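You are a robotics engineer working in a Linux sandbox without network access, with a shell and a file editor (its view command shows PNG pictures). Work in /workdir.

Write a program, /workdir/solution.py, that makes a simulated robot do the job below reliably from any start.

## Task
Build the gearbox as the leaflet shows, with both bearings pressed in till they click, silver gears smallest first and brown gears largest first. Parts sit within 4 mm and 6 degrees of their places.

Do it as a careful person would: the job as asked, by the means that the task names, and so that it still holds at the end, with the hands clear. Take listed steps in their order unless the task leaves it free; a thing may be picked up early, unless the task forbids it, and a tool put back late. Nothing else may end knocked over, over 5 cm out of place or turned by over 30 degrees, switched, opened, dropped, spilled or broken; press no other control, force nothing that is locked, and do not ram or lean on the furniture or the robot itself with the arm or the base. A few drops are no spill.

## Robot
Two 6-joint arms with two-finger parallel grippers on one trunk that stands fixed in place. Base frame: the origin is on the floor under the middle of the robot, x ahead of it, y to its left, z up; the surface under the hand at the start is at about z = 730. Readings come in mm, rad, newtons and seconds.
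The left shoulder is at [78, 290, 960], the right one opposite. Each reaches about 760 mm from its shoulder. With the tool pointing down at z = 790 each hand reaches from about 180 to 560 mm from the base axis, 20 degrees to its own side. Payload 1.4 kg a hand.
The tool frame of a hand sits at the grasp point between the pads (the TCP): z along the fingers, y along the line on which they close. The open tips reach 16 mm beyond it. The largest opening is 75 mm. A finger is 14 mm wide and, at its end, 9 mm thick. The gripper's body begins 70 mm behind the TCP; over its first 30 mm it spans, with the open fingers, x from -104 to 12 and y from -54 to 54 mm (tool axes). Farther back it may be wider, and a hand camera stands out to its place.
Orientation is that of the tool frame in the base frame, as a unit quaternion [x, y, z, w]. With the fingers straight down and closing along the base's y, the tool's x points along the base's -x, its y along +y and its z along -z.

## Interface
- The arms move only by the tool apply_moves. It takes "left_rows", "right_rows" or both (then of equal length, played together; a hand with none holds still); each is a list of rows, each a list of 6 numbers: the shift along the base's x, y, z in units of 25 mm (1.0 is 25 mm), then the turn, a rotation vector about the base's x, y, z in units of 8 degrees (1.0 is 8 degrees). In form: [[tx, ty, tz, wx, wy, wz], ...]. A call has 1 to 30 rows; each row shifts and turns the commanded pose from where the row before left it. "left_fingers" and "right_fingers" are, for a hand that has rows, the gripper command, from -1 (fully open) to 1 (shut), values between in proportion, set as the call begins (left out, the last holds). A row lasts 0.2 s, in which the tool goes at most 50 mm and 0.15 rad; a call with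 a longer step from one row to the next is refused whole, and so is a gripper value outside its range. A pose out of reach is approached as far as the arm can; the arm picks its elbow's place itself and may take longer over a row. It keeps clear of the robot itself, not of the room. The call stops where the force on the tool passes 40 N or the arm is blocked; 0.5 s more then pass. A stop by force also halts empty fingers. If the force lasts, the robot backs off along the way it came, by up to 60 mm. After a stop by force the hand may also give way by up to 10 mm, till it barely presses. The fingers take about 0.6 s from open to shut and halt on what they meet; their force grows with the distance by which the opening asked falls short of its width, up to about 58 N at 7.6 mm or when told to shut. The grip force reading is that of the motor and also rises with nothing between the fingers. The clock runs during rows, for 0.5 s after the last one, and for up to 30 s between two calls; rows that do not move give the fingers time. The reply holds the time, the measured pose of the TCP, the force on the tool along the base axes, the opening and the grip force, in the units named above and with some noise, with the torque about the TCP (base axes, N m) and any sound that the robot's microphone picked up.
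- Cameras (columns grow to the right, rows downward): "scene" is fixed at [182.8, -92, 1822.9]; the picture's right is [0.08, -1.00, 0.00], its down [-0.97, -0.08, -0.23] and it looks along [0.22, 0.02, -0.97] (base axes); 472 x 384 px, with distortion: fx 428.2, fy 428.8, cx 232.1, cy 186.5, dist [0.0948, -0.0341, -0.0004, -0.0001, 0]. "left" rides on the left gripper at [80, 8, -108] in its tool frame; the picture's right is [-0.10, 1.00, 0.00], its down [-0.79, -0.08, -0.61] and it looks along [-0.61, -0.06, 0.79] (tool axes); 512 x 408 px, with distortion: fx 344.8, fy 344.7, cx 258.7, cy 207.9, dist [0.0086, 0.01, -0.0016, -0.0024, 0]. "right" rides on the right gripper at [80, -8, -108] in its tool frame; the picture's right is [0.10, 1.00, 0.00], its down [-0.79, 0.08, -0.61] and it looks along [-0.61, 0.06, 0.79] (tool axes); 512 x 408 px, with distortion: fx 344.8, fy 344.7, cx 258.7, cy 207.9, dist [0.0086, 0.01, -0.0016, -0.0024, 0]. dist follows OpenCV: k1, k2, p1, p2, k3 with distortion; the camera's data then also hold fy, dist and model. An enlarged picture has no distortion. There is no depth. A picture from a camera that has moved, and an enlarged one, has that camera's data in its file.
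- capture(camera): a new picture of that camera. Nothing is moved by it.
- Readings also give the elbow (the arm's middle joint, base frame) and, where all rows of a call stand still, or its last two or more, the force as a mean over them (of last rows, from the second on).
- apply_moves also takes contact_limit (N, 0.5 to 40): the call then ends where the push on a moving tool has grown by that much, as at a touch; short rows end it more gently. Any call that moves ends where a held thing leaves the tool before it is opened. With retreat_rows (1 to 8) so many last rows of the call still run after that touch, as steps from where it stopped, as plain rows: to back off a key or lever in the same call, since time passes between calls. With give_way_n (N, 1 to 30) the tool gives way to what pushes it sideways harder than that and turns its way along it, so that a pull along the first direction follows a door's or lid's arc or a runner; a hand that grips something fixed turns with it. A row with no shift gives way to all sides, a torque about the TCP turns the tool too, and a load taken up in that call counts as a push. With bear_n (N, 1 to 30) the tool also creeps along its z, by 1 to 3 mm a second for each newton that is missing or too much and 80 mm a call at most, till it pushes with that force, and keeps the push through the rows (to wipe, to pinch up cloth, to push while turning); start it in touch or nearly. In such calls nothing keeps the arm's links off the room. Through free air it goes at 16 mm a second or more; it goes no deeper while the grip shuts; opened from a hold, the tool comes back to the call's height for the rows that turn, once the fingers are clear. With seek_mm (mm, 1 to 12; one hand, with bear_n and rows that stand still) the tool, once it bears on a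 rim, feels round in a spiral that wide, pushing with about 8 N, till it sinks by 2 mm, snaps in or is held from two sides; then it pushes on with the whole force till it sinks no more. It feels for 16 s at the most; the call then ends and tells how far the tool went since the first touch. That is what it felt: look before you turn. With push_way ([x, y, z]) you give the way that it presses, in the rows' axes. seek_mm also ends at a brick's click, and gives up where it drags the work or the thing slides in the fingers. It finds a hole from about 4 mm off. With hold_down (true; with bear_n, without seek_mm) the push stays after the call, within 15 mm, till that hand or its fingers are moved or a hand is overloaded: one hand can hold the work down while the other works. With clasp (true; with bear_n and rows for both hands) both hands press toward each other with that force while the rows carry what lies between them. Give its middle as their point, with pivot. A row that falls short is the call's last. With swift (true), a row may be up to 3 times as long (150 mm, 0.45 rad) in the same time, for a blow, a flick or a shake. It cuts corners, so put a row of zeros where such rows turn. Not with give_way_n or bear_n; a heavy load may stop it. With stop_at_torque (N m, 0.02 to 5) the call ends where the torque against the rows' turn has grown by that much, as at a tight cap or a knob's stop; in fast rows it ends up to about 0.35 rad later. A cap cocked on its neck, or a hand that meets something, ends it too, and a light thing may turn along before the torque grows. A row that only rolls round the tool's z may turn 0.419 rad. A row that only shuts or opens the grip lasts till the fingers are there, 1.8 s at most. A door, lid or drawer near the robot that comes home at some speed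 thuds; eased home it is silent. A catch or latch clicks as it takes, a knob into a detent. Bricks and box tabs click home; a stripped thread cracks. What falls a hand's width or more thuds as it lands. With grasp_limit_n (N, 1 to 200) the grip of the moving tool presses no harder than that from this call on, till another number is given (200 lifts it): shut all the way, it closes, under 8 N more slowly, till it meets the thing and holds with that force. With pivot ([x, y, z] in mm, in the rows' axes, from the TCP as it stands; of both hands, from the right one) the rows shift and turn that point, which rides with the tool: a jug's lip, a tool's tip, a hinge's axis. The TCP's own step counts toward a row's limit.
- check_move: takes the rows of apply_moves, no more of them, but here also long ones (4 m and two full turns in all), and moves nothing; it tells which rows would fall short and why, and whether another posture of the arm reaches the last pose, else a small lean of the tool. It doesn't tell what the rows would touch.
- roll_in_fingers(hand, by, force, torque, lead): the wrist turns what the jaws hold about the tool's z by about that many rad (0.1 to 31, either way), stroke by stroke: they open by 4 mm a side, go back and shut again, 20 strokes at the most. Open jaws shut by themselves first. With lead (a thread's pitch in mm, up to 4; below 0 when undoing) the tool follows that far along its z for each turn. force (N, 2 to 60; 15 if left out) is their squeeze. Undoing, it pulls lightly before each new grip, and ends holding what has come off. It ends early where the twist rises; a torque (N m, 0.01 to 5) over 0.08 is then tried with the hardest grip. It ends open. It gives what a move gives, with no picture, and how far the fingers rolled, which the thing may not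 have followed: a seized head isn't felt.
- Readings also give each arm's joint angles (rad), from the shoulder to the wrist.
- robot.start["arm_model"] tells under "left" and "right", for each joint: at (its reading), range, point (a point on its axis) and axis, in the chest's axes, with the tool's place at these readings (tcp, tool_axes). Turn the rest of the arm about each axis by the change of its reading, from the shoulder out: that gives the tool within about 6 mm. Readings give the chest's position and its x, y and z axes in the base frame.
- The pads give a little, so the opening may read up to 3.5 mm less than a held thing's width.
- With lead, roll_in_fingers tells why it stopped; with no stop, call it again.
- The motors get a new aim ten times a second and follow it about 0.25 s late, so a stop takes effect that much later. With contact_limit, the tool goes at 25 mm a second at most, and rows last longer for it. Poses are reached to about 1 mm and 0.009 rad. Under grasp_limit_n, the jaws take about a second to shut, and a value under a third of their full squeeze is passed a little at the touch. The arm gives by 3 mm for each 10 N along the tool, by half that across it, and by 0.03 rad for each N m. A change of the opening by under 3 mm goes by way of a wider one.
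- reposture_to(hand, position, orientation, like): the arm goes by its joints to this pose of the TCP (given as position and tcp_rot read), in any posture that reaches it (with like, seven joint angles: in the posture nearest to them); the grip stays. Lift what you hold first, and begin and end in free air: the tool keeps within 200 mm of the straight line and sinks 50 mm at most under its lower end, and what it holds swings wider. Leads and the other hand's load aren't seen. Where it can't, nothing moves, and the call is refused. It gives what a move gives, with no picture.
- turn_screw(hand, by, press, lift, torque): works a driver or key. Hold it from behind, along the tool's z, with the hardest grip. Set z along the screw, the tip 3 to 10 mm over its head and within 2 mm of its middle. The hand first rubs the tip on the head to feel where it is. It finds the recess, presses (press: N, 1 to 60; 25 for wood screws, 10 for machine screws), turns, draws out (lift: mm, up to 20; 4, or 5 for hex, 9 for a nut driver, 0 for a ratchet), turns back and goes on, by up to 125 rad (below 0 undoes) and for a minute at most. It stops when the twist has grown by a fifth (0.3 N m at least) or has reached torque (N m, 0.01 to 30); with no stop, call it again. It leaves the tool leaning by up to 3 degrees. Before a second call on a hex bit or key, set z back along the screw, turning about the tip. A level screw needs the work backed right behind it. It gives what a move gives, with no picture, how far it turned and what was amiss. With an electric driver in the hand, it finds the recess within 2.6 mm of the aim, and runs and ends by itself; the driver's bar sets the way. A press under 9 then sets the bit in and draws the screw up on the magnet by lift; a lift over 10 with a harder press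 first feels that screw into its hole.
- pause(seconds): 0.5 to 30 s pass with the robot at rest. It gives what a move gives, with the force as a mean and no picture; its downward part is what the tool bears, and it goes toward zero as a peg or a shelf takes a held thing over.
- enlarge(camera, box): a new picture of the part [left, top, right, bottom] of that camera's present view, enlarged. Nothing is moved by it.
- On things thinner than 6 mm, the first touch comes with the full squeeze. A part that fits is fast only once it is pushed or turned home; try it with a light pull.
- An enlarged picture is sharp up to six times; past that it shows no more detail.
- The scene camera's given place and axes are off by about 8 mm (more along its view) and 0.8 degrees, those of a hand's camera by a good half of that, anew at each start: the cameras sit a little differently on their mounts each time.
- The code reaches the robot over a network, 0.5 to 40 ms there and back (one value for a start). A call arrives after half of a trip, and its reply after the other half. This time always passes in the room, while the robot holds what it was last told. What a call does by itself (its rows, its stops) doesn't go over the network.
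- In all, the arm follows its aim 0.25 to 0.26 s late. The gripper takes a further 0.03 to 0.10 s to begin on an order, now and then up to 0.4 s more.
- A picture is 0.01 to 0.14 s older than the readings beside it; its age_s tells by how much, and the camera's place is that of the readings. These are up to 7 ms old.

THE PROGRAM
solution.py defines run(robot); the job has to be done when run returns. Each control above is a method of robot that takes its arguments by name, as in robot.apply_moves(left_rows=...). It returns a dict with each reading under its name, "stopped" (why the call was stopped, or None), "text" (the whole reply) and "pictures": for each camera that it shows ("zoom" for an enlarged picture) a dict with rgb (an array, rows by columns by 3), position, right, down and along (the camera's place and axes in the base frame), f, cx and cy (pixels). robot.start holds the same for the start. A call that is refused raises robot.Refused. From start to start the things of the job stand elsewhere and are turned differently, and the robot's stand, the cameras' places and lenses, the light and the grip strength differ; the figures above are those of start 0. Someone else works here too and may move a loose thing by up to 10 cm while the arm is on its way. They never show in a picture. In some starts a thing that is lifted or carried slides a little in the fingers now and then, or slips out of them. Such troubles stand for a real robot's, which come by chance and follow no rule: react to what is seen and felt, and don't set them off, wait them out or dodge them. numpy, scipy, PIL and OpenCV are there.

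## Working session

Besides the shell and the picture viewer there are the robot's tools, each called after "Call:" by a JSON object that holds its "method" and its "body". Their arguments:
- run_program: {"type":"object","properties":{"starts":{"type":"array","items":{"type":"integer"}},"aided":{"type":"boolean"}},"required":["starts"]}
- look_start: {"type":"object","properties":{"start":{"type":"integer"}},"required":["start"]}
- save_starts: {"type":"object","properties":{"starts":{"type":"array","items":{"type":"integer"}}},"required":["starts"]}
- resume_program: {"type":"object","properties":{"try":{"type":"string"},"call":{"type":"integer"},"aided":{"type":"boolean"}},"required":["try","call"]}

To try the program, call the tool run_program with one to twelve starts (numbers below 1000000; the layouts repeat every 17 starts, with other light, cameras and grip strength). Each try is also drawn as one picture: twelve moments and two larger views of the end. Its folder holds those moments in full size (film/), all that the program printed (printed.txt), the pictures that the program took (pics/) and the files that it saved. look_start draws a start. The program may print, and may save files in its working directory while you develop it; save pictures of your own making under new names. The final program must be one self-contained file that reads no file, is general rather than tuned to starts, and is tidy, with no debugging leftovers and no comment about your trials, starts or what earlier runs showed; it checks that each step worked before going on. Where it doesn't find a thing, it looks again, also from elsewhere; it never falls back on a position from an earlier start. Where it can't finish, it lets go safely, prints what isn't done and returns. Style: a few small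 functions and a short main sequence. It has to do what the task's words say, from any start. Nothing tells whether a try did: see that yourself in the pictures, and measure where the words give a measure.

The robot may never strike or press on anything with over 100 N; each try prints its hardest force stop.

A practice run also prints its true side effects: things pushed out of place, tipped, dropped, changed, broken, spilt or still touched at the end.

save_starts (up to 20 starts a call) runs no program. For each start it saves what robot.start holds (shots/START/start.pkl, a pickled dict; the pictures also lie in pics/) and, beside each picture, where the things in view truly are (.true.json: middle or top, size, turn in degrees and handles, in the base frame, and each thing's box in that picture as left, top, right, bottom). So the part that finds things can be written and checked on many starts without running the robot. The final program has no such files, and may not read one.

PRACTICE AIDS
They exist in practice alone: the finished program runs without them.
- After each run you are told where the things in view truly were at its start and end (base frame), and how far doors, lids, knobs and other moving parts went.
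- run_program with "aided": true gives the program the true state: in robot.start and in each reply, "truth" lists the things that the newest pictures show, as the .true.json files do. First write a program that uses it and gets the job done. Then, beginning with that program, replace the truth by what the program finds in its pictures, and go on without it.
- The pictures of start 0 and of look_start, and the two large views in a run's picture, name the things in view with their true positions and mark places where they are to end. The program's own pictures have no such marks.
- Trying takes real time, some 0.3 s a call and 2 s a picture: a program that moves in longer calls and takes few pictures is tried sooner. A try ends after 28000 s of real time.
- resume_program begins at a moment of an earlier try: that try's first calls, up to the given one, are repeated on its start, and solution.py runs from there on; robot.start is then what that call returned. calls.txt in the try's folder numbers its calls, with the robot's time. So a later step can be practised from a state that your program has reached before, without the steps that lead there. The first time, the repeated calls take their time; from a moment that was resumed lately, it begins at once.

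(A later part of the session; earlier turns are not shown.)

```bash
cd /workdir/src && cat d_arm.py e_bench.py
```

```text
# ---------------------------------------------------------------- an arm

DETAIL = 4.5                # pixels to the mm, at the most
SLAB = (170, 893)           # x and z of the front edge of the trunk, on which the arms stand
BULK = np.array([(x, y, z, 0) for x in (-104, 12) for y in (-54, 54) for z in (-70, -100)]      # the hand, as balls
                + [(0, 54, -30, 0), (0, -54, -30, 0), (80, 0, -108, 0), (80, 0, -135, 0)]
                + [(-44, 0, -110, 55), (-44, 0, -167, 50)], float)
FINGER = ((16, -7, 8), (4, -28, 8), (-12, -44, 15), (-60, -80, 28))     # z, the x of its back, its thickness
TIPS = np.array([[0.0, 0, 12]])
MIDDLE = np.array([400, 0, TABLE])                      # of the work
DOUBTS = np.repeat([8, 3, 2, 1.5, 1], [3, 3, 1, 6, 3])  # how large each of the error_terms may be


def camera_pose(picture):
    result = pose(picture["position"])
    result[:3, :3] = Rotation.from_matrix(np.c_[picture["right"], picture["down"], picture["along"]]).as_matrix()
    return result


def hand_lumps(opening):
    """The fingers' sections, the gripper's body and its camera, as lumps of eight corners in the tool frame."""
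    cuts = np.array([[(x, opening / 2 + y, z) for x in (back, 7) for y in (0, thick)] for z, back, thick in FINGER])
    body = [(x, y, z) for x in (-108, 16) for y in (-58, 58) for z in (-66, -130)]
    camera = [(x, y, z) for face in (((64, -102), (64, -142)), ((89, -102), (105, -122))) for y in (-26, 26) for x, z in face]
    fingers = [np.vstack(ends) * (1, side, 1) for ends in zip(cuts, cuts[1:]) for side in (1, -1)]
    return fingers + [np.array(body, float), np.array(camera, float)]


class Arm:
    """One arm with its camera. Its readings are corrected by what the pictures have shown."""

    def __init__(self, robot, name):
        self.robot, self.name, self.reply = robot, name, robot.start
        self.side = 1 if name == "left" else -1
        self.base = np.array([60.0, 300.0 * self.side, 960.0])
        picture = robot.start["pictures"][name]
        self.f, self.centre = picture["f"], np.array([picture["cx"], picture["cy"]])
        self.read_camera = camera_pose(picture)
        self.mount = self.read_mount = inv(self.read_tool()) @ self.read_camera
        self.errors, self.doubts, self.rest_error = np.zeros(len(DOUBTS)), np.diag(DOUBTS ** 2), np.zeros(6)
        self.gauged, self.bumps = False, 0
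        self.clicks = 0                         # bearings heard to snap in, less those heard to pop out
        self.held, self.grip = None, None       # the part in the fingers, and its pose in the tool frame
        self.spoilt = False                     # whether this hold has had its chance

    def read_tool(self):
        rotation = Rotation.from_quat(self.reply[self.name + "_tcp_rot"]).as_rotvec(degrees=True)
        return pose(self.reply[self.name + "_position"], rotation)

    @property
    def opening(self):
        return self.reply[self.name + "_width"]

    @property
    def tool(self):
        return self.corrected(self.read_camera @ inv(self.mount))

    def corrected(self, tool, way=1):
        """Where the tool truly is at this reading or, the other way, what is read where it truly is."""
        return nudged(tool, tool[:3, 3], *np.split(way * (self.error_terms(tool) @ self.errors + self.rest_error), 2))

    def skeleton(self, tools):
        """The wrist's place, and the directions outward, to the left and along the link that carries it."""
        wrist = carry(tools, (-44, 0, -166.7))
        out = unit((wrist - self.base) * (1, 1, 0))
        left = np.cross(UP, out)
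        return wrist, out, left, unit(np.cross(left, np.cross(tools[..., :3, 2], left)))

    def bends(self, tools):
        """The span from the shoulder to that link, and the angles of the shoulder and the elbow in rad."""
        wrist, out, _, link = self.skeleton(tools)
        arm = wrist - 73.7 * link - self.base
        far, high = dot(arm, out) - 20, arm[..., 2]
        span = np.hypot(far, high)
        bend = np.arccos(np.clip((span ** 2 - 264 ** 2 - 252.2 ** 2) / (2 * 264 * 252.2), -1, 1))
        return span, np.arctan2(far, high) - np.arctan2(252.2 * np.sin(bend), 264 + 252.2 * np.cos(bend)), bend

    def error_terms(self, tool):
        """How the tool is shifted and turned by errors in the arm's stand, its joints' zeros and its camera's mount."""
        wrist, out, left, link = self.skeleton(tool)
        tcp, own, shoulder, lean = tool[:3, 3], tool[:3, :3].T, self.base + 20 * out, self.bends(tool)[1]
        elbow = shoulder + 264 * (np.sin(lean) * out + np.cos(lean) * UP)
        axes = [(MIDDLE, UP), (self.base, UP), (shoulder, left), (elbow, left),
                (wrist - 73.7 * link, left), (wrist, np.cross(left, link)), (wrist, own[2])] + [(tcp, axis) for axis in own]
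        turns = [np.r_[np.radians(np.cross(axis, tcp - point)), axis] for point, axis in axes]
        return np.vstack([np.c_[np.vstack([np.eye(3), own]), np.zeros((6, 3))]] + turns).T

    def learn(self, true_tool):
        """A step of a Kalman filter for the errors. What they don't explain holds till the arm travels on."""
        read = self.read_camera @ inv(self.mount)
        terms, error = self.error_terms(read), np.r_[(true_tool - read)[:3, 3], rotation_of(true_tool @ inv(read))]
        gain = self.doubts @ terms.T @ inv(terms @ self.doubts @ terms.T + np.diag([4] * 3 + [0.3] * 3))
        self.errors = self.errors + gain @ (error - terms @ self.errors)
        self.doubts = self.doubts - gain @ terms @ self.doubts
        self.rest_error = error - terms @ self.errors

    def strain(self, tools):
        """How near the joints are to their ends, and the hand to the trunk: 0 is easy, above 1 is out of reach."""
        tools = nudged(tools, MIDDLE, -self.errors[:3], -self.errors[6] * UP)
        (_, out, left, link), (span, shoulder, bend) = self.skeleton(tools), self.bends(tools)
        x, z, ahead = tools[..., :3, 0], tools[..., :3, 2], np.cross(left, link)
        nod = np.pi - np.arctan2(dot(z, out), -z[..., 2]) - shoulder - bend - 0.24
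        roll = np.arctan2(dot(np.cross(ahead, x), z), dot(ahead, x))
        beyond = carry(tools, BULK[:, :3])[..., ::2] - SLAB
        gap = (norm(np.maximum(beyond, 0), axis=-1) + np.minimum(beyond.max(-1), 0) - BULK[:, 3]).min(-1)
        return np.max([(span - 470) / 44, (200 - span) / 60, (abs(nod) - 1.3) / 0.2, (abs(roll) - 1.5) / 0.48,
                       (shoulder - 1.6) / 0.4, (-0.5 - shoulder) / 0.5, (abs(dot(z, left)) - 0.5) / 0.45,
                       (38 - gap) / 30, 0 * span], axis=0)

    def send(self, rows, **options):
        rows = (np.array(rows, float) / ((25,) * 3 + (8,) * 3)).tolist()
        self.note(self.robot.apply_moves(**{self.name + "_rows": rows}, **options))
        part = self.held
        if part and self.opening < 0.4 * part.width:
            self.open(part.width + 14)
            raise Lost(part)
        return self.reply["stopped"]

    def note(self, reply):
        self.reply = reply
        self.read_camera = self.read_tool() @ self.read_mount
        heard = reply["text"].partition("heard:")[2].partition("\n")[0]
        self.clicks += heard.count("snap") - heard.count("pop")

    def rest(self, seconds):
        self.note(self.robot.pause(seconds=seconds))

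    def polar(self, tool):
        spoke = tool[:3, 3] - self.base
        wrist = Rotation.from_matrix((turn("z", -heading(spoke)) @ tool @ DOWN)[:3, :3]).as_euler("YXZ", degrees=True)
        return np.r_[heading(spoke), norm(spoke[:2]), spoke[2], wrist]

    def from_polar(self, values):
        angle, far, high, pitch, side, roll = np.transpose(values)
        spoke = pose(self.base) @ turn("z", angle) @ pose(np.stack([far, 0 * far, high], -1))
        return spoke @ turn("y", pitch) @ turn("x", side) @ turn("z", roll) @ DOWN

    def move(self, target, pace=1.0):
        """Goes to the pose on an arc round the arm's base. It swings while it is drawn in, and rises early."""
        start, end = (self.polar(self.corrected(tool, -1)) for tool in (self.tool, target))
        outward, upward = np.sign(end - start)[1:3]
        haste = np.array([outward, -outward, upward] + [-outward] * 3)
        for count in range(1, 200):
            share = (1 - np.cos(np.linspace(0, np.pi, count + 1)))[:, None] / 2
            path = self.from_polar(start + (share + 0.9 * haste * share * (1 - share)) * (end - start))
            rows = np.c_[np.diff(path[:, :3, 3], axis=0), rotation_of(path[1:] @ inv(path[:-1]))]
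            if norm(rows[:, :3], axis=1).max() < 42 * pace and norm(rows[:, 3:], axis=1).max() < 8.3:
                break
        for first in range(0, count, 30):
            if self.send(rows[first:first + 30]):
                self.bumps += 1
                raise (Setback if self.bumps < 4 else GiveUp)(f"the {self.name} arm was stopped on its way")

    def travel(self, target, pace=1.0):
        """A move through free air, after which the arm has come to rest. Tells whether it got there."""
        stretched = max(self.strain(target), self.strain(self.tool)) > 0.6
        self.rest_error = np.zeros(6)
        for leeway in (12, 25):
            self.move(target, pace * (0.5 if stretched else 1))
            self.rest(2.0 if stretched else 0.5)
            if norm((target - self.tool)[:3, 3]) < leeway:
                return True
        return False

    def nudge(self, goal, limit=14, exact=False):
        """A slow move, which ends at a touch. An exact one always arrives from the same side,
        so that the friction in the joints always holds the tool back alike."""
        loop = np.r_[4 * self.skeleton(goal)[2] + 8 * UP, 0, 0, 0] * exact
        step = np.r_[(goal - self.tool)[:3, 3], rotation_of(goal @ inv(self.tool))] + loop
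        count = int(min(max(norm(step[:3]) / 4.5, norm(step[3:]) / 3) + 1, 26))
        self.send([step / count] * count + [0 * loop, 0 * loop, -loop / 2, -loop / 2] * exact, contact_limit=limit)
        if self.strain(self.tool) > 0.6:
            self.rest(1.5)

    def touch_down(self, level):
        """Sinks in small steps till the tool, which should come to a stand near this level, sinks no more."""
        heights = [np.inf] * 4
        while len(heights) < 20 and heights[-1] > level - 12:
            self.send([(0, 0, -1.5, 0, 0, 0)] * 2, contact_limit=7)
            heights.append(self.tool[2, 3])
            steps = 4 if heights[-1] > level + 8 else 2
            if heights[-1 - steps] - heights[-1] < 1.2 * steps:
                return

    def bear_down(self, force, **options):
        self.send(np.zeros((10, 6)), bear_n=force, push_way=[0, 0, -1], **options)

    def open(self, opening):
        if self.held:
            self.held.pose, self.held = self.tool @ self.grip, None
        self.send(np.zeros((3, 6)), **{self.name + "_fingers": max(1 - opening / 37.5, -1)})

    def shut(self, part):
        """Grips the part, which the pads centre and square."""
        grip = inv(self.tool) @ part.pose
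        pinch = carry(grip, (0, 0, part.grip_height))
        square = np.degrees(np.cross(grip[:3, 2], unit(grip[:3, 2] * (1, 0, 1))))
        self.held, self.grip, self.spoilt = part, nudged(grip, pinch, pinch * (0, -1, 0), square), False
        self.send(np.zeros((5, 6)), **{self.name + "_fingers": 1})
        if not -4 < self.opening - part.width < 0.4:
            self.open(part.width + 14)
            raise Setback(f"the fingers did not shut on the {part.name} alone")

    def held_lumps(self, tool):
        return [carry(tool @ self.grip, lump) for lump in self.held.body()] if self.held else []

    def lumps(self):
        *fingers, body, _ = hand_lumps(self.opening)
        return [carry(self.tool, lump) for lump in fingers + [body[::2]]] + self.held_lumps(self.tool)

    def park(self):
        home = self.from_polar(np.array([45.0 * self.side, 200, 40, 0, 0, 0]))
        if norm((home - self.tool)[:3, 3]) > 40:
            self.move(home)

    def view_pose(self, point, distance, swing=0.0, liked_pitch=0.0):
        """A tool pose from which the camera has the point in the free half of its picture."""
        pitch, extra = (grid.ravel() for grid in np.meshgrid(np.arange(0, 50, 5.0), np.arange(0, 200, 10.0)))
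        tools = turn("z", heading(point - self.base) + swing) @ turn("y", -pitch) @ DOWN
        sight = np.outer(distance + extra, unit(np.array([0, -0.3, 1]))) @ self.mount[:3, :3].T + self.mount[:3, 3]
        tools[:, :3, 3] = point - np.einsum("nij,nj->ni", tools[:, :3, :3], sight)
        cost = abs(pitch - liked_pitch) + extra / 3 + 1000 * np.maximum(self.strain(tools) - 0.5, 0)
        cost += 1e4 * (tools[:, 2, 3] < SAFE + 16)
        return tools[cost.argmin()]

    def sees(self, part, placed, grazing=0.17):
        """Whether the part, at this pose, is in the camera's picture and not seen too much from the side."""
        local = inv(self.tool @ self.mount) @ placed
        sight = unit(carry(local, part.middle))
        inside = all(abs(sight[:2]) < (0.65 * sight[2], 0.52 * sight[2]))
        return inside and -sight @ local[:3, 2] > part.steepest - grazing

    def look(self, points=None, width=100):
        """A picture of at least that width, enlarged round the points or else round the upper middle."""
        middle = np.array([256.0, 0])
        if points is not None:
            local = carry(inv(self.tool @ self.mount), points)
            pixels = local[:, :2] / np.maximum(local[:, 2:], 20) * self.f + self.centre
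            middle = (pixels.min(0) + pixels.max(0)) / 2
            width = min(max(*np.ptp(pixels, axis=0) * (1, 1.25), width, 512 * self.f / DETAIL / local[:, 2].mean()), 510)
        size = np.array([width, width / 1.25])
        corner = np.clip(middle - size / 2, 0, (512, 408) - size)
        picture = self.robot.enlarge(camera=self.name, box=np.r_[corner, corner + size].round().tolist())
        picture = picture["pictures"]["zoom"]
        self.read_camera = camera_pose(picture)
        view = View(picture, self.tool @ self.mount)
        view.hide(self.lumps())
        return view

    def gauge_fingers(self):
        """Finds where the fingers truly are for the camera. Tells whether they were seen."""
        fingers = Fingers(self.opening)
        view = self.look(carry(self.tool, np.vstack(fingers.outline)[:, :3]))
        view.hide([])
        guesses = self.tool @ pose(RANDOM.normal(0, 4.5, (3000, 3)))
        guesses = guesses[np.argsort(-view.rate(fingers, guesses, 0))[:6]]
        fits = np.array([view.snap(fingers, guess, (8, 5, 3, 2, 2), 1e12) for guess in guesses])
        scores = view.rate(fingers, fits)
        if scores.max() > fingers.good:
            self.mount, self.gauged = inv(fits[scores.argmax()]) @ view.camera, True
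        return self.gauged


# ---------------------------------------------------------------- what is on the table

GRID = np.array([[1.0, 0, 0], [0, 1, 700], [0, 0, 1]])      # from the table's x and y to a map's pixels
GRID_SIZE = (1100, 1400)
GRID_X, GRID_Y = np.meshgrid(*(np.arange(size, dtype=np.float32) - GRID[axis, 2] for axis, size in enumerate(GRID_SIZE)))


def map_values(image, points):
    u, v = np.moveaxis(points[..., :2] + GRID[:2, 2] + 0.5, -1, 0).astype(int)
    return image[v.clip(0, GRID_SIZE[1] - 1), u.clip(0, GRID_SIZE[0] - 1)]


def footprint(lump):
    return cv2.convexHull(np.round(lump[:, :2] + GRID[:2, 2]).astype(np.int32))


class Bench:
    """The arms, and what they have seen of the housing, the parts and the table."""

    def __init__(self, robot):
        self.arms = [Arm(robot, "left"), Arm(robot, "right")]
        self.busy = self.arms[0]
        self.housing, self.parts = Housing(), leaflet_parts()
        self.clutter = np.ones(GRID_SIZE[::-1], np.float32)

    def use(self, arm):
        for other in self.arms:
            if other is not arm:
                other.park()
        self.busy = arm
        return arm

    def nearest_arm(self, point):
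        return self.use(min(self.arms, key=lambda arm: norm(point - arm.base)))

    def seat(self, part):
        return self.housing.pose @ part.seat

    def stack(self, y):
        """The parts on the axis at this y of the housing that are in it, from the bottom up."""
        return [part for part in self.parts if part.seat[1, 3] == y and (part.fitted or part.placed)]

    def loose(self):
        """Whether there is a bearing in the housing that has not clicked, or has popped out since."""
        return sum(arm.clicks for arm in self.arms) < sum(part.fitted or part.placed for part in self.parts[:2])

    def next_part(self):
        waiting = [part for part in self.parts if part.in_the_way] + [part for part in self.parts if not part.fitted]
        return self.busy.held or next(iter(waiting), None)

    def off_seat(self, part):
        """How far from its place the part was last seen: under 1 it sits, under 4 it is nearly in.
        It can't lie too deep, so that counts for little."""
        x, y, z = part.place - carry(self.seat(part), part.middle)
        return max(norm((x, y, max(z, z / 3))) / 3, tilt_of(part.pose) / 5)

    def may_rest(self, points, floor):
        """Whether the points lie where the parts are laid out or, for a raised floor, over the housing."""
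        x, y, _ = np.moveaxis(points - self.housing.pose[:3, 3], -1, 0)
        return (abs(x) < 85) & (abs(y) < 125) if floor else (-200 < x) & (x < 325) & (abs(y) < 430)

    def look(self, arm, thing=None, margin=0.0, width=100, placed=None):
        """A picture round the thing, in which the hand and what is built up above the thing don't count."""
        points = None if thing is None else carry(thing.pose if placed is None else placed, thing.hull)
        if margin:
            points = np.vstack([points + margin * step for step in np.vstack([np.eye(3), -np.eye(3)])])
        view = arm.look(points, width)
        level = np.vstack(thing.lumps())[:, 2].max() if thing in self.parts else TABLE
        built = [lump for part in self.parts if part.fitted and part is not thing for lump in part.lumps()]
        built += self.housing.lumps() if thing in self.parts else []
        view.hide(arm.lumps() + [np.maximum(lump, (-1e4, -1e4, level)) for lump in built if lump[:, 2].max() > level + 3])
        return view

    def sight_housing(self, arm, slack, expected=None):
        """Looks at the housing and corrects the arm's readings by it. Tells whether it was seen."""
        housing = self.housing
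        expected = housing.pose if expected is None else expected
        view = self.look(arm, housing, slack, placed=expected)
        housing.seen_from(carry(inv(expected), view.eye))
        score, seen = view.follow(housing, expected, slack)
        if score > housing.good:
            housing.pose = pose(np.r_[seen[:2, 3], TABLE]) if housing.pose is None else housing.pose
            arm.learn(housing.pose @ inv(seen) @ arm.tool)
        return score > housing.good

    def find_housing(self, arm):
        """Searches for the housing from one place after another, and checks a find from close up."""
        self.use(arm)
        for x, y in ((400, 0), (340, 100), (460, -100), (460, 100), (340, -100), (400, 0)):
            point = np.array([x, y, TABLE]) if self.housing.pose is None else self.housing.place
            arm.travel(arm.view_pose(point, 420, y / 10))
            if arm.gauged or arm.gauge_fingers():
                self.housing.seen_from(1e4 * UP)
                if any(self.sight_housing(arm, 6, seen) for _, seen in arm.look(None, 510).search(self.housing)):
                    return self.calibrate(arm)
        raise Setback(f"the {arm.name} hand's camera did not find the housing and its own fingers")

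    def calibrate(self, arm):
        """Sights the housing in several postures, so that the arm's errors show."""
        for distance, swing, pitch in ((320, 0, 0), (260, 45, 0), (260, 35, 30), (260, -35, 30), (260, -45, 0)):
            arm.travel(arm.view_pose(self.housing.place, distance, swing * arm.side, pitch))
            self.sight_housing(arm, 15)

    def track(self, arm, part, slack, grace=0.13):
        """Looks closely at the part where it should be, and tells whether it is there."""
        view = self.look(arm, part, slack + 6)
        score, seen = view.follow(part, part.pose, slack)
        expected = [part.place] + [carry(self.seat(part), part.middle)] * part.placed
        near = norm(carry(seen, part.middle) - expected, axis=1).min() < slack + 3
        if view.believes(part, score + grace * near, seen):
            part.pose, part.score = part.steadied(seen, np.eye(4)), score
            return True
        return False

    def scan(self, arm, view, parts, lead=0.0):
        """Searches the picture for these parts. A find at a new place is checked from close up,
        and has to lead the old one's score by so much."""
        floors = (0, 25, 50, 75) if self.parts[2].fitted else (0, 25)
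        finds = [(score, part, seen) for part in parts for floor in (floors if part.strayed else [0])
                 for score, seen in view.search(part, self.may_rest, floor)]
        for score, part, seen in sorted(finds, key=lambda find: -find[0]):
            middle, before = carry(seen, part.middle), (part.pose, part.score)
            bar = 0 if part.pose is None else part.score + lead
            rivals = [other for other in self.parts
                      if other is not part and other.pose is not None and view.in_line(middle, other)]
            same = part.pose is not None and norm(part.place - middle) < 30
            if part not in parts or any(score < (0.62 if part.strayed else rival.score) for rival in rivals):
                continue
            if part.pose is not None and score < max(part.good, 0 if same else part.score - 0.15):
                continue
            part.pose = seen
            if not (same and not part.doubtful or self.track(arm, part, 3, 0) and part.score > bar):
                part.pose, part.score = before
                continue
            parts = [other for other in parts if other is not part]
            for rival in rivals:
                if not rival.fitted and norm(rival.place - middle) < 0.7 * (rival.radius + part.radius):
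                    rival.pose = None

    def note_clutter(self, view, middle, radius):
        """Enters the picture's strong edges round this point in the map of the table."""
        to_picture = (view.lens @ inv(view.camera) @ pose((0, 0, TABLE + 6)))[:, [0, 1, 3]] @ inv(GRID)
        layers = np.dstack([cv2.GaussianBlur(view.field[..., 2] ** 10 * view.shown, (0, 0), 1), view.shown])
        layers = cv2.warpPerspective(layers, to_picture, GRID_SIZE, flags=cv2.INTER_LINEAR | cv2.WARP_INVERSE_MAP)
        fresh = (layers[..., 1] > 0.9) & (np.hypot(GRID_X - middle[0], GRID_Y - middle[1]) < radius)
        self.clutter[fresh] = cv2.dilate(layers[..., 0], np.ones((5, 5)))[fresh]

    def clear_round(self, part):
        """Takes the part's own edges off the map, and draws straight rims on where it hides them."""
        own = np.zeros_like(self.clutter)
        for lump in part.lumps():
            cv2.fillConvexPoly(own, footprint(lump), 1)
        own = cv2.dilate(own, cv2.getStructuringElement(cv2.MORPH_ELLIPSE, (13, 13))) > 0
        self.clutter[own] = 0
        left, top = np.maximum(part.place[:2] + GRID[:2, 2] - 130, 0).astype(int)
        window = np.s_[top:top + 260, left:left + 260]
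        patch = self.clutter[window].copy()
        for end in np.round(20 * circle(1, 0, 72)[:36, :2]).astype(int):
            stroke = cv2.line(np.zeros((41, 41), np.uint8), 20 - end, 20 + end, 1)
            rims = cv2.dilate(cv2.erode(patch, stroke), stroke, iterations=2)
            self.clutter[window] = np.maximum(self.clutter[window], rims * own[window])

    def outlooks(self, near):
        """Points of the table to look at, each with the distance, swing and pitch; first those round this place."""
        angles = ((0, 0), (50, 25), (-50, 25), (0, 30))
        if near is not None:
            yield from ((np.r_[near[:2], TABLE + 10], 280, *angle) for angle in angles)
        for shift, angle in zip((0, -60, 45, 0), angles):
            cells = [self.housing.pose[:3, 3] + (x + shift, y * side + shift * side / 2, 0) for side in (1, -1)
                     for x, y in ((-60, 90), (-60, 270), (90, 270), (240, 270), (240, 90), (90, 90))]
            for cell in cells if near is None else sorted(cells, key=lambda cell: norm(cell - near)):
                yield cell, 340, *angle

    def survey(self, wanted, near=None, least=0):
        """Looks over the table from at least so many places, till the wanted parts are found."""
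        for count, (point, distance, swing, pitch) in enumerate(self.outlooks(near)):
            if count >= least and all(part.pose is not None for part in wanted):
                return
            arm = self.nearest_arm(point)
            arm.travel(arm.view_pose(point, distance, swing * arm.side, pitch))
            view = self.look(arm, width=300)
            self.note_clutter(view, point, 160)
            view.hide(arm.lumps())
            alike = [part.colour for part in wanted if part.strayed]
            self.scan(arm, view, [part for part in self.parts if part.pose is None or part in wanted and part.doubtful
                                  or part.colour in alike and not part.fitted])

    def find_again(self, part):
        """Looks for a part that has gone: in its seat, if it may have fallen there, and all over the table."""
        if part.last_place is not None and norm((part.last_place - self.seat(part)[:3, 3])[:2]) < 30:
            part.pose = self.seat(part)
            self.busy.travel(self.busy.view_pose(part.place, 250))
            if self.sight_housing(self.busy, 12) and self.track(self.busy, part, 25):
                part.placed = True
                return
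            part.pose = None
        self.survey([part], part.last_place, least=part.steps // 2)
        if part.pose is None:
            raise GiveUp(f"the {part.name} was not found")
        part.placed = self.off_seat(part) < 4
```

```bash
cd /workdir/src && cat f_plan.py
```

```text
# ---------------------------------------------------------------- planning

MARGINS = ((0, HOPELESS), (2, 15), (4, 6), (8, 2), (16, 1), (28, 0.5))     # the price of coming that close to a thing
STYLES = ((0, 14, 0, False), (6, 7, 0, False), (10, 12, 8, False), (10, 12, -8, False),    # of taking a part: the price,
          (16, 12, 0, True), (20, 7, 0, True), (24, 10, 8, True), (24, 10, -8, True))      # play, skew, whether high up


def skin(corners, step):
    """Points all over the surface of a lump of eight corners."""
    points = np.reshape(corners, (2, 2, 2, 3)).astype(float)
    for axis in range(3):
        first, last = np.moveaxis(points, axis, 0)
        points = np.moveaxis(np.linspace(first, last, int(norm(last - first, axis=-1).max() / step) + 2), 0, axis)
    outer = np.ones(points.shape[:3], bool)
    outer[1:-1, 1:-1, 1:-1] = False
    return points[outer]


def hand_points(opening):
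    """Points on the fingers and their way in, the gripper's body and its camera, in the tool frame."""
    way_in = [(x, side * (opening / 2 - 4), 16) for x in (-6, 0, 6) for side in (1, -1)]
    return np.vstack([skin(lump, step) for lump, step in zip(hand_lumps(opening), [7] * 4 + [11] * 4)] + [way_in])


def raised(tools, height):
    return pose(np.multiply.outer(height, (0, 0, 1))) @ tools


def aloft(arm, tools, points):
    """The poses, raised till the points are at a safe height, and drawn back as suits the arm and its camera."""
    lift = np.maximum(SAFE - carry(tools, points)[..., 2].min(-1, keepdims=True), 0)
    back, inward = tools[..., :3, 2] * (-1, -1, 0), unit((arm.base - tools[..., :3, 3]) * (1, 1, 0))
    options = np.array([pose(lift * ((0, 0, 1) + slope * back) + pull * inward) @ tools
                        for pull in (0, 20, 40, 60) for slope in (0.8, 0.4, 0)])
    best = np.maximum(arm.strain(options), 0.6).argmin(0)
    return np.take_along_axis(options, best[None, ..., None, None], 0)[0]


class Relief:
    """Height maps of all that the hand must not touch, grown by each of the margins."""

    def __init__(self, bench, but, later=False):
        """With later, it is as it will be when the turn of the part that is left out has come."""
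        lumps = bench.housing.lumps()
        for index, part in enumerate(bench.parts):
            placed = bench.seat(part) if later and index < bench.parts.index(but) else part.pose
            if part is not but and placed is not None:
                lumps += [carry(placed, lump) for lump in part.body()]
        lumps.sort(key=lambda lump: lump[:, 2].max())
        x, y = GRID_X - bench.housing.place[0], GRID_Y - bench.housing.place[1]
        beside, corner = np.maximum(x - 315, abs(y) - 410), np.minimum(x - 170, abs(y) - 405)
        self.maps, self.clutter = [], bench.clutter
        for margin, _ in MARGINS:       # outside the parts' area stand other things, the tall ones far off
            self.maps.append(TABLE + np.maximum(2.5 * (beside + margin), 20 * (corner + margin)).clip(0))
            for lump in lumps:
                cv2.fillConvexPoly(self.maps[-1], footprint(lump), lump[:, 2].max())
                cv2.polylines(self.maps[-1], [footprint(lump)], True, lump[:, 2].max(), 2 * margin + 1)

    def cost(self, points):
        """For each set of points, how close it comes to things, and how cluttered the table is under it."""
        close = sum(price * (points[..., 2] < map_values(heights, points)).any(-1)
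                    for heights, (_, price) in zip(self.maps, MARGINS))
        low = np.clip((TABLE + 30 - points[..., 2]) / 20, 0, 1)
        return close + 10 * (map_values(self.clutter, points) * low).max(-1)


def strain_cost(arm, tools, rise):
    strain = np.maximum(arm.strain(tools), arm.strain(raised(tools, rise)))
    return 30 * np.maximum(strain - 0.3, 0) ** 2 + 1.5 * strain + HOPELESS * (strain > 1)


def effort(arm, relief, tools, opening, rise):
    """The cost of coming down on each pose from so much above it."""
    cost = strain_cost(arm, tools, rise)
    able, points = cost < HOPELESS, hand_points(opening)
    if able.any():
        near = raised(tools[able], rise)
        high = aloft(arm, near, points[::5])
        between = 0.6 * near + 0.4 * high
        cost[able] += sum(relief.cost(carry(tools[able], points[(points[:, 2] > -62) == fingers])) for fingers in (0, 1))
        cost[able] += 0.3 * relief.cost(carry(between, points[::2]))
        cost[able] += HOPELESS * (np.maximum(arm.strain(high), arm.strain(between)) > 1)
    return cost


def seat_effort(bench, arm, relief, part, holds):
    """For each hold, the least cost of taking the part to its seat, and the pose it then has there."""
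    seats = bench.seat(part) @ turn("z", np.arange(0, 360, 10 if part.round else 180))
    tools = raised(seats[:, None] @ holds, part.lowered)
    cost = effort(arm, relief, tools, part.width + 8, part.entry - part.lowered)
    blind = abs(part.measure(holds)[0]) > 44        # the camera would not see the housing
    return cost.min(0) + part.hold_cost(holds) + HOPELESS * blind, seats[cost.argmin(0)]


def onward_cost(bench, arm, relief, part, detour):
    """For each way of holding the part, the cost of taking it to its seat, or of setting it down to take it anew."""
    holds = part.holds()[0]
    return np.minimum(seat_effort(bench, arm, relief, part, holds)[0], detour + 0.3 * part.hold_cost(holds))


def plan_pick(bench, part, later=False):
    """The best way to take the part: its cost, the arm, the tool's pose in the part's frame and the fingers' play."""
    relief, plans = Relief(bench, part, later), []
    onward = [onward_cost(bench, arm, relief, part, part.detour) for arm in bench.arms]
    for price, play, skew, high in STYLES:
        if any(plan[0] < price for plan in plans):
            break
        holds = part.holds(skew=skew)
        tools = raised(part.pose, max(-part.clearance(part.pose), 0) + high * part.spare) @ holds
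        price += tilt_of(tools @ DOWN) / 30
        for tool in part.tried:
            price += 10 * np.exp(-(angle_between(tools, tool) / 25) ** 2 - (norm(part.place - tool[:3, 3]) / 60) ** 2)
        for arm, rest in zip(bench.arms, onward):
            cost = effort(arm, relief, tools, part.width + play, part.rise(part.pose))
            cost += price + rest + angle_between(tools, arm.tool) / 60
            plans.append((cost.min(), arm, holds.reshape(-1, 4, 4)[cost.argmin()], play))
    return min(plans, key=lambda plan: plan[0])


def plan_retake(bench, part, places):
    """For each of these poses of the part, the least cost of taking it there and onward, and the tool's pose."""
    relief, holds, costs, tools = Relief(bench, part, True), part.holds(), [], []
    under_table = carry(places[0] @ holds, hand_points(part.width + 14)[::3])[..., 2].min(-1) < TABLE
    holds, under_table = (values[::3 if part.round else 1] for values in (holds, under_table))
    for arm in bench.arms:
        onward = onward_cost(bench, arm, relief, part, 30) + HOPELESS * under_table
        for best in np.argsort(onward, axis=None)[:8]:
            tools.append(places @ holds.reshape(-1, 4, 4)[best])
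            costs.append(onward.flat[best] + strain_cost(arm, tools[-1], 30))
    return np.min(costs, 0).clip(0, 70), np.array(tools)[np.argmin(costs, 0), np.arange(len(places))]


def plan_spot(bench, arm, part, laid):
    """The cost and the tool's pose of setting the held part down at the best free place, to be taken again there."""
    relief = Relief(bench, part)
    room = cv2.distanceTransform(((bench.clutter < 0.3) & (relief.maps[0] <= TABLE)).astype(np.uint8), cv2.DIST_L2, 5)
    _, fields, sizes, _ = cv2.connectedComponentsWithStats((room > 8).astype(np.uint8))
    room *= (sizes[:, -1] > 20000)[fields]      # a small field is the top of something
    spots = bench.housing.pose[:3, 3] + [(x, y, 0) for x in range(-80, 240, 16) for y in range(-320, 340, 16)]
    spots = spots[np.argsort(-map_values(room, spots))[:300]]
    places = (pose(spots)[:, None] @ turn("z", np.arange(0, 360, 20)) @ laid).reshape(-1, 4, 4)
    grips, hand = turn("z", np.arange(0, 360, 5)) @ inv(arm.grip), hand_points(part.width + 14)
    cost, again = plan_retake(bench, part, places)
    for points in (carry(places, part.hull[::3]), carry(again, hand[::9])):
        cost += np.maximum(28 - (map_values(room, points) + (points[..., 2] - TABLE - 25).clip(0)).min(1), 0) ** 2 / 25
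    tools = places @ (grips[(laid @ grips)[:, 2, 2].argmin()] if part.round else grips[0])
    drop = max(TABLE - carry(tools[0], hand)[:, 2].min() - 2, 0)     # where the hand would meet the table first
    tools = raised(tools, drop + 3)
    best = np.argsort(cost + strain_cost(arm, tools, 30) + 3 * RANDOM.random(len(cost)))[:500]
    cost = cost[best] + effort(arm, relief, tools[best], part.width + 14, 30) + drop ** 2 / 4
    cost += Relief(bench, part, True).cost(carry(again[best], hand)).clip(0, 30)
    return cost.min(), raised(tools[best[cost.argmin()]], -3)
```

```bash
cd /workdir/src && cat g_skills.py
```

```text
# ---------------------------------------------------------------- handling a part

def steer(arm, aim, points, tolerance, tries=5):
    """Looks and moves in turn till these points of the tool are over those of the pose that aim gives.
    Tells how far off it ends."""
    for done in range(tries + 1):
        goal = aim()
        shifts, angle = carry(goal, points) - carry(arm.tool, points), angle_between(goal, arm.tool)
        off = max(norm(shifts[:, :2], axis=1).max(), abs(shifts[:, 2].mean()) - 2.5, angle / 1.5)
        if off < tolerance * (1 + 0.15 * done) or done == tries:
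            return off
        arm.nudge(goal, exact=True)


def load_points(arm):
    return np.vstack([hand_points(arm.opening)] + arm.held_lumps(np.eye(4)))


def rise_clear(arm):
    """Goes straight up as far as the arm easily can, then back to a safe height."""
    points = load_points(arm)
    lack = SAFE - carry(arm.tool, points)[:, 2].min()
    if lack > 8:
        heights = np.linspace(np.clip(lack - 70, 0, 22), lack, 20)
        arm.move(raised(arm.tool, heights[arm.strain(raised(arm.tool, heights)) < 0.7].max(initial=heights[0])), 0.3)
        arm.travel(aloft(arm, arm.tool, points), 0.6)


def come_over(bench, arm, goal, rise):
    """Travels to the safe height over the goal."""
    if not bench.use(arm).travel(aloft(arm, raised(goal, rise), load_points(arm)), 0.6 if arm.held else 1.0):
        raise Setback(f"the {arm.name} arm did not get where it was sent")


def look_over(bench, arm, part):
    """Brings the map up to date round the part, which may have been moved."""
    face = (turn("z", -heading(part.place - arm.base)) @ part.pose)[:3, 2]
    steep = part.shade > 0 and tilt_of(part.pose) > 35
    bench.use(arm).travel(arm.view_pose(part.place, 230, steep * np.clip(heading(-face), -80, 80), steep * 25))
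    if norm(part.place - bench.housing.place) < 190:
        bench.sight_housing(arm, 15)
    if not bench.track(arm, part, 18):
        raise Lost(part)
    view = bench.look(arm, part, 90)
    view.hide(arm.lumps() + part.lumps())
    bench.scan(arm, view, [other for other in bench.parts if other is not part and not other.fitted], -0.1)
    bench.note_clutter(view, part.place, part.size + 70)
    bench.clear_round(part)


def reach_for(bench, arm, part, hold, play):
    """Steers the open fingers down to their hold on the part."""
    like, rise = part.pose, part.rise(part.pose)

    def aim(height, slack=5):
        if arm.sees(part, part.pose) and not bench.track(arm, part, slack):
            if height and arm.sees(part, part.pose, -0.05) and len(part.tried) < 3:
                raise Lost(part)
        return raised(part.turned_like(part.pose, like) @ hold, height)

    arm.nudge(raised(like @ hold, rise + 16), exact=True)
    arm.nudge(aim(rise, 10), exact=True)
    if steer(arm, lambda: aim(rise), TIPS, play / 7) > 5:
        raise Setback(f"the hand did not get over the {part.name}")
    miss = (part.turned_like(part.pose, like) @ hold - arm.tool)[:3, 3]
    for grace in (0, 0, part.spare, part.spare + 1):
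        arm.nudge(pose(miss) @ arm.tool)
        miss = (aim(0) - arm.tool)[:3, 3]
        if abs(miss[2]) < max(part.leeway, grace + 1) and norm(miss[:2]) < 3 + grace / 2:
            return
        miss *= 0.8
    raise Setback(f"the fingers did not get down round the {part.name}")


def draw_in(bench, part):
    """Drags a part that lies too far out a little closer. The open hand lies on its side, one fingertip on the part."""
    arm = bench.nearest_arm(part.place)
    out = unit((part.place - arm.base) * (1, 1, 0))
    grips = np.array([turn("z", heading(out) + swing) @ turn("y", -pitch) @ turn("z", 90 * side) @ DOWN
                      @ pose((0, 44 * side, -16)) for swing in (-15, 0, 15) for pitch in range(40, 70, 3) for side in (1, -1)])

    def aim(height):
        touches = carry(part.pose, part.patches)
        return pose(touches[(touches @ out).argmin()] + height * UP)

    grip = grips[effort(arm, Relief(bench, part), aim(0) @ grips, 70, 20).argmin()]
    come_over(bench, arm, aim(0) @ grip, 20)
    arm.open(75)
    for height in (36, 14, 14):
        arm.nudge(aim(height) @ grip, exact=True)
        bench.track(arm, part, 6)
    arm.touch_down(arm.tool[2, 3] - 14)
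    arm.send([np.r_[-2 * out, 0, 0, 0]] * 16, bear_n=3, push_way=[0, 0, -1])
    part.pose = pose(-20 * out) @ part.pose
    rise_clear(arm)


def pick(bench, part):
    """Takes the part and lifts it."""
    arm = plan_pick(bench, part)[1]
    look_over(bench, arm, part)
    cost, arm, hold, play = plan_pick(bench, part)
    far = min(norm((part.place - arm.base)[:2]) for arm in bench.arms) > 640
    if far and (cost > HOPELESS or arm.strain(part.pose @ hold) > 0.7) and part.place[2] < TABLE + 20:
        return draw_in(bench, part)
    part.tried.append(part.pose @ hold)
    if cost > HOPELESS:
        part.forget()
        raise Setback(f"there is no way to take the {part.name}")
    come_over(bench, arm, part.pose @ hold, part.rise(part.pose))
    arm.open(part.width + play)
    reach_for(bench, arm, part, hold, play)
    arm.shut(part)
    part.tried.pop()
    rise_clear(arm)


def check_hold(arm):
    """Finds how the part sits in the fingers, unless it can't be seen there. Tells whether all is well."""
    part = arm.held
    if not arm.sees(part, arm.tool @ arm.grip):
        return True
    view = arm.look(np.vstack(arm.held_lumps(arm.tool)), 200)
    view.hide([])
    for slack in (4, 15):
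        expected = arm.tool @ arm.grip
        score, seen = view.follow(part, expected, slack)
        if view.believes(part, score + 0.13, seen):
            arm.grip = inv(arm.tool) @ part.steadied(seen, expected)
            return True
    return False


def gauged(bench, arm, goal):
    """Hands the goal back once the housing has shown where the tool truly is."""
    if not any(bench.sight_housing(arm, slack) for slack in (4, 12, 20)):
        raise Setback("lost sight of the housing")
    return goal


def lower(bench, arm, part, seated, width):
    """Lowers the part from over its seat, feeling round for it if need be. Tells whether it is caught there."""
    def miss():
        goal = gauged(bench, arm, seated)
        return (carry(arm.tool @ arm.grip, part.guides) - carry(goal @ arm.grip, part.guides)).mean(0)

    height = part.lowered if isinstance(part, Gear) else -6
    arm.nudge(raised(arm.tool, seated[2, 3] + height - arm.tool[2, 3]), limit=13)
    offset = miss()
    if isinstance(part, Bearing) or offset[2] > part.caught:
        arm.bear_down(15, seek_mm=width)
        offset = miss()
    return offset[2] < part.caught and norm(offset[:2]) < (2.2 if isinstance(part, Bearing) else 5)


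def place(bench, arm, part, like):
    """Takes the held part to its seat, and lets go once it is caught there."""
    def over_seat(height):
        return raised(part.turned_like(bench.seat(part), like) @ inv(arm.grip), height)

    come_over(bench, arm, over_seat(0), part.entry)
    arm.nudge(over_seat(part.entry + (4 if bench.sight_housing(arm, 10) else 14)), exact=True)
    for width in (6, 9, 9):
        check_hold(arm)
        if steer(arm, lambda: gauged(bench, arm, over_seat(part.entry)), carry(arm.grip, part.guides), 0.9, 6) > 4:
            continue
        if lower(bench, arm, part, over_seat(0), width):
            arm.open(part.width + 8)
            part.placed = True
            return rise_clear(arm)
        arm.move(raised(arm.tool, (over_seat(part.entry + 8) - arm.tool)[2, 3]), 0.2)
    for below in bench.stack(part.seat[1, 3])[-1:]:
        below.fitted, below.placed = False, True
    raise Setback(f"the {part.name} did not go in")


def set_down(bench, arm):
    """Puts the held part on a free spot of the table."""
    part = arm.held
    plans = [plan_spot(bench, arm, part, laid) for laid in part.lays(part.measure(inv(arm.grip))[0])]
    cost, goal = min(plans, key=lambda plan: plan[0])
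    if cost > HOPELESS:
        raise Setback(f"there is no room to set the {part.name} down")
    cv2.fillConvexPoly(bench.clutter, footprint(np.vstack(arm.held_lumps(goal))), 1)
    come_over(bench, arm, goal, 30)
    arm.nudge(raised(goal, 28))
    arm.nudge(raised(goal, 14), exact=True)
    arm.touch_down(goal[2, 3])
    if (arm.tool - goal)[2, 3] > 16:
        raise Setback(f"the {part.name} did not get down to the table")
    arm.open(part.width + 14)
    if part.odd_tilt(part.pose) > 22:
        part.forget()
    rise_clear(arm)


def deliver(bench, arm, part):
    """Takes the held part to its seat or, if its turn has not come or the hold is no good, to the table."""
    if not arm.spoilt:
        arm.spoilt, part.in_the_way = True, False
        if not check_hold(arm):
            raise Setback(f"can't tell how the {part.name} sits in the fingers")
        if not all(other.fitted for other in bench.parts[:bench.parts.index(part)]):
            return set_down(bench, arm)
        cost, seats = seat_effort(bench, arm, Relief(bench, part), part, inv(arm.grip)[None])
        if cost[0] < part.detour + 8:
            return place(bench, arm, part, seats[0])
    part.detour = min(2 * part.detour, 60)
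    set_down(bench, arm)


def press(bench, arm, part, force):
    """Pushes on a bearing with both fingertips, one of them on its high side, or on the top of its shaft."""
    opening = 1.3 * part.radius if isinstance(part, Bearing) else 0
    tools = bench.seat(part) @ part.holds(part.height + part.depth).reshape(-1, 4, 4)
    cost = effort(arm, Relief(bench, part), raised(tools, 1), opening, 10) + (tilt_of(tools @ DOWN) / 10) ** 2
    cost += angle_between(tools, arm.tool) / 30 + 60 * abs(tools[:, :2, 0] @ part.pose[:2, 2])
    goal = raised(tools[cost.argmin()], 14)
    come_over(bench, arm, goal, 0)
    arm.open(opening)
    arm.nudge(goal, exact=True)
    steer(arm, lambda: gauged(bench, arm, goal), TIPS, 1.5)
    clicks = arm.clicks
    arm.nudge(raised(arm.tool, -24), limit=12)
    if arm.clicks <= clicks:
        arm.bear_down(force)
    rise_clear(arm)


def inspect(bench, part):
    """Looks how the part lies in the housing, if need be from several sides. Tells how far off it is."""
    arm, offs = bench.busy, []
    for swing in (None, 0, 40, -40):
        if swing is not None:
            arm.travel(arm.view_pose(part.place, 230, swing))
        if bench.sight_housing(arm, 10) and (bench.track(arm, part, 8) or bench.track(arm, part, 20)):
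            offs.append(bench.off_seat(part))
            if offs[-1] < 1 or offs[-1] > 1.6 or len(offs) == 2:
                return offs[-1]
    raise Lost(part)


def make_fast(bench, part):
    """Sees that the part sits, and presses the bearings till each has clicked, this part's first."""
    off = inspect(bench, part)
    if off < 4 and bench.loose():
        y = part.seat[1, 3] or bench.parts[0].seat[1, 3]
        for force in (20, 30):
            for pressed in bench.stack(y)[:2][-1:] + bench.stack(-y)[:2][-1:]:
                if bench.loose():
                    press(bench, bench.busy, pressed, force)
        off = inspect(bench, part)
    part.fitted = off < 1 and not (isinstance(part, Bearing) and bench.loose() and part.steps < 12)
    part.placed = False


def recover(bench, part, setback):
    """Takes note of a part that has gone, and brings the hand to a safe height."""
    for _ in range(3):
        print(f"Trying again: {setback}.")
        if isinstance(setback, Lost):
            part.forget()
        try:
            bench.busy.rest(1.0)
            return rise_clear(bench.busy)
        except Setback as further:
            setback = further
    raise GiveUp(f"the {bench.busy.name} arm is stuck")


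def shut_in(bench, part):
    """Whether the part could be taken now, but hardly once the gearbox has grown."""
    if part.pose is None or norm(part.place - bench.housing.place) > 220:
        return False
    later = plan_pick(bench, part, later=True)[0]
    return later > 25 and later > plan_pick(bench, part)[0] + 3


def work_on(bench, part):
    """Does what the part needs next."""
    part.steps += 1
    if part.steps > 36:
        raise GiveUp(f"the {part.name} could not be brought to its place")
    try:
        if bench.busy.held:
            deliver(bench, bench.busy, part)
        elif part.pose is None:
            bench.find_again(part)
        elif part.placed:
            make_fast(bench, part)
        else:
            pick(bench, part)
    except Setback as setback:
        recover(bench, part, setback)


def withdraw(bench):
    """Sets down what a hand still holds, and takes both hands out of the way."""
    for arm in bench.arms:
        try:
            rise_clear(arm)
            if arm.held:
                set_down(bench, arm)
            arm.park()
        except (Setback, GiveUp) as setback:
            print(f"Could not withdraw: {setback}.")


def run(robot):
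    bench = Bench(robot)
    try:
        for arm in bench.arms:
            bench.find_housing(arm)
        bench.survey(bench.parts, least=12)
        for part in bench.parts[3:]:
            part.in_the_way = shut_in(bench, part)
        while part := bench.next_part():
            work_on(bench, part)
        print("The gearbox is built" + (", but a bearing would not click." if bench.loose() else "."))
    except (GiveUp, Setback, robot.Refused) as reason:
        missing = ", ".join(part.name for part in bench.parts if not part.fitted)
        print(f"Stopped, as {reason}. Not built in: {missing}.")
    withdraw(bench)
```

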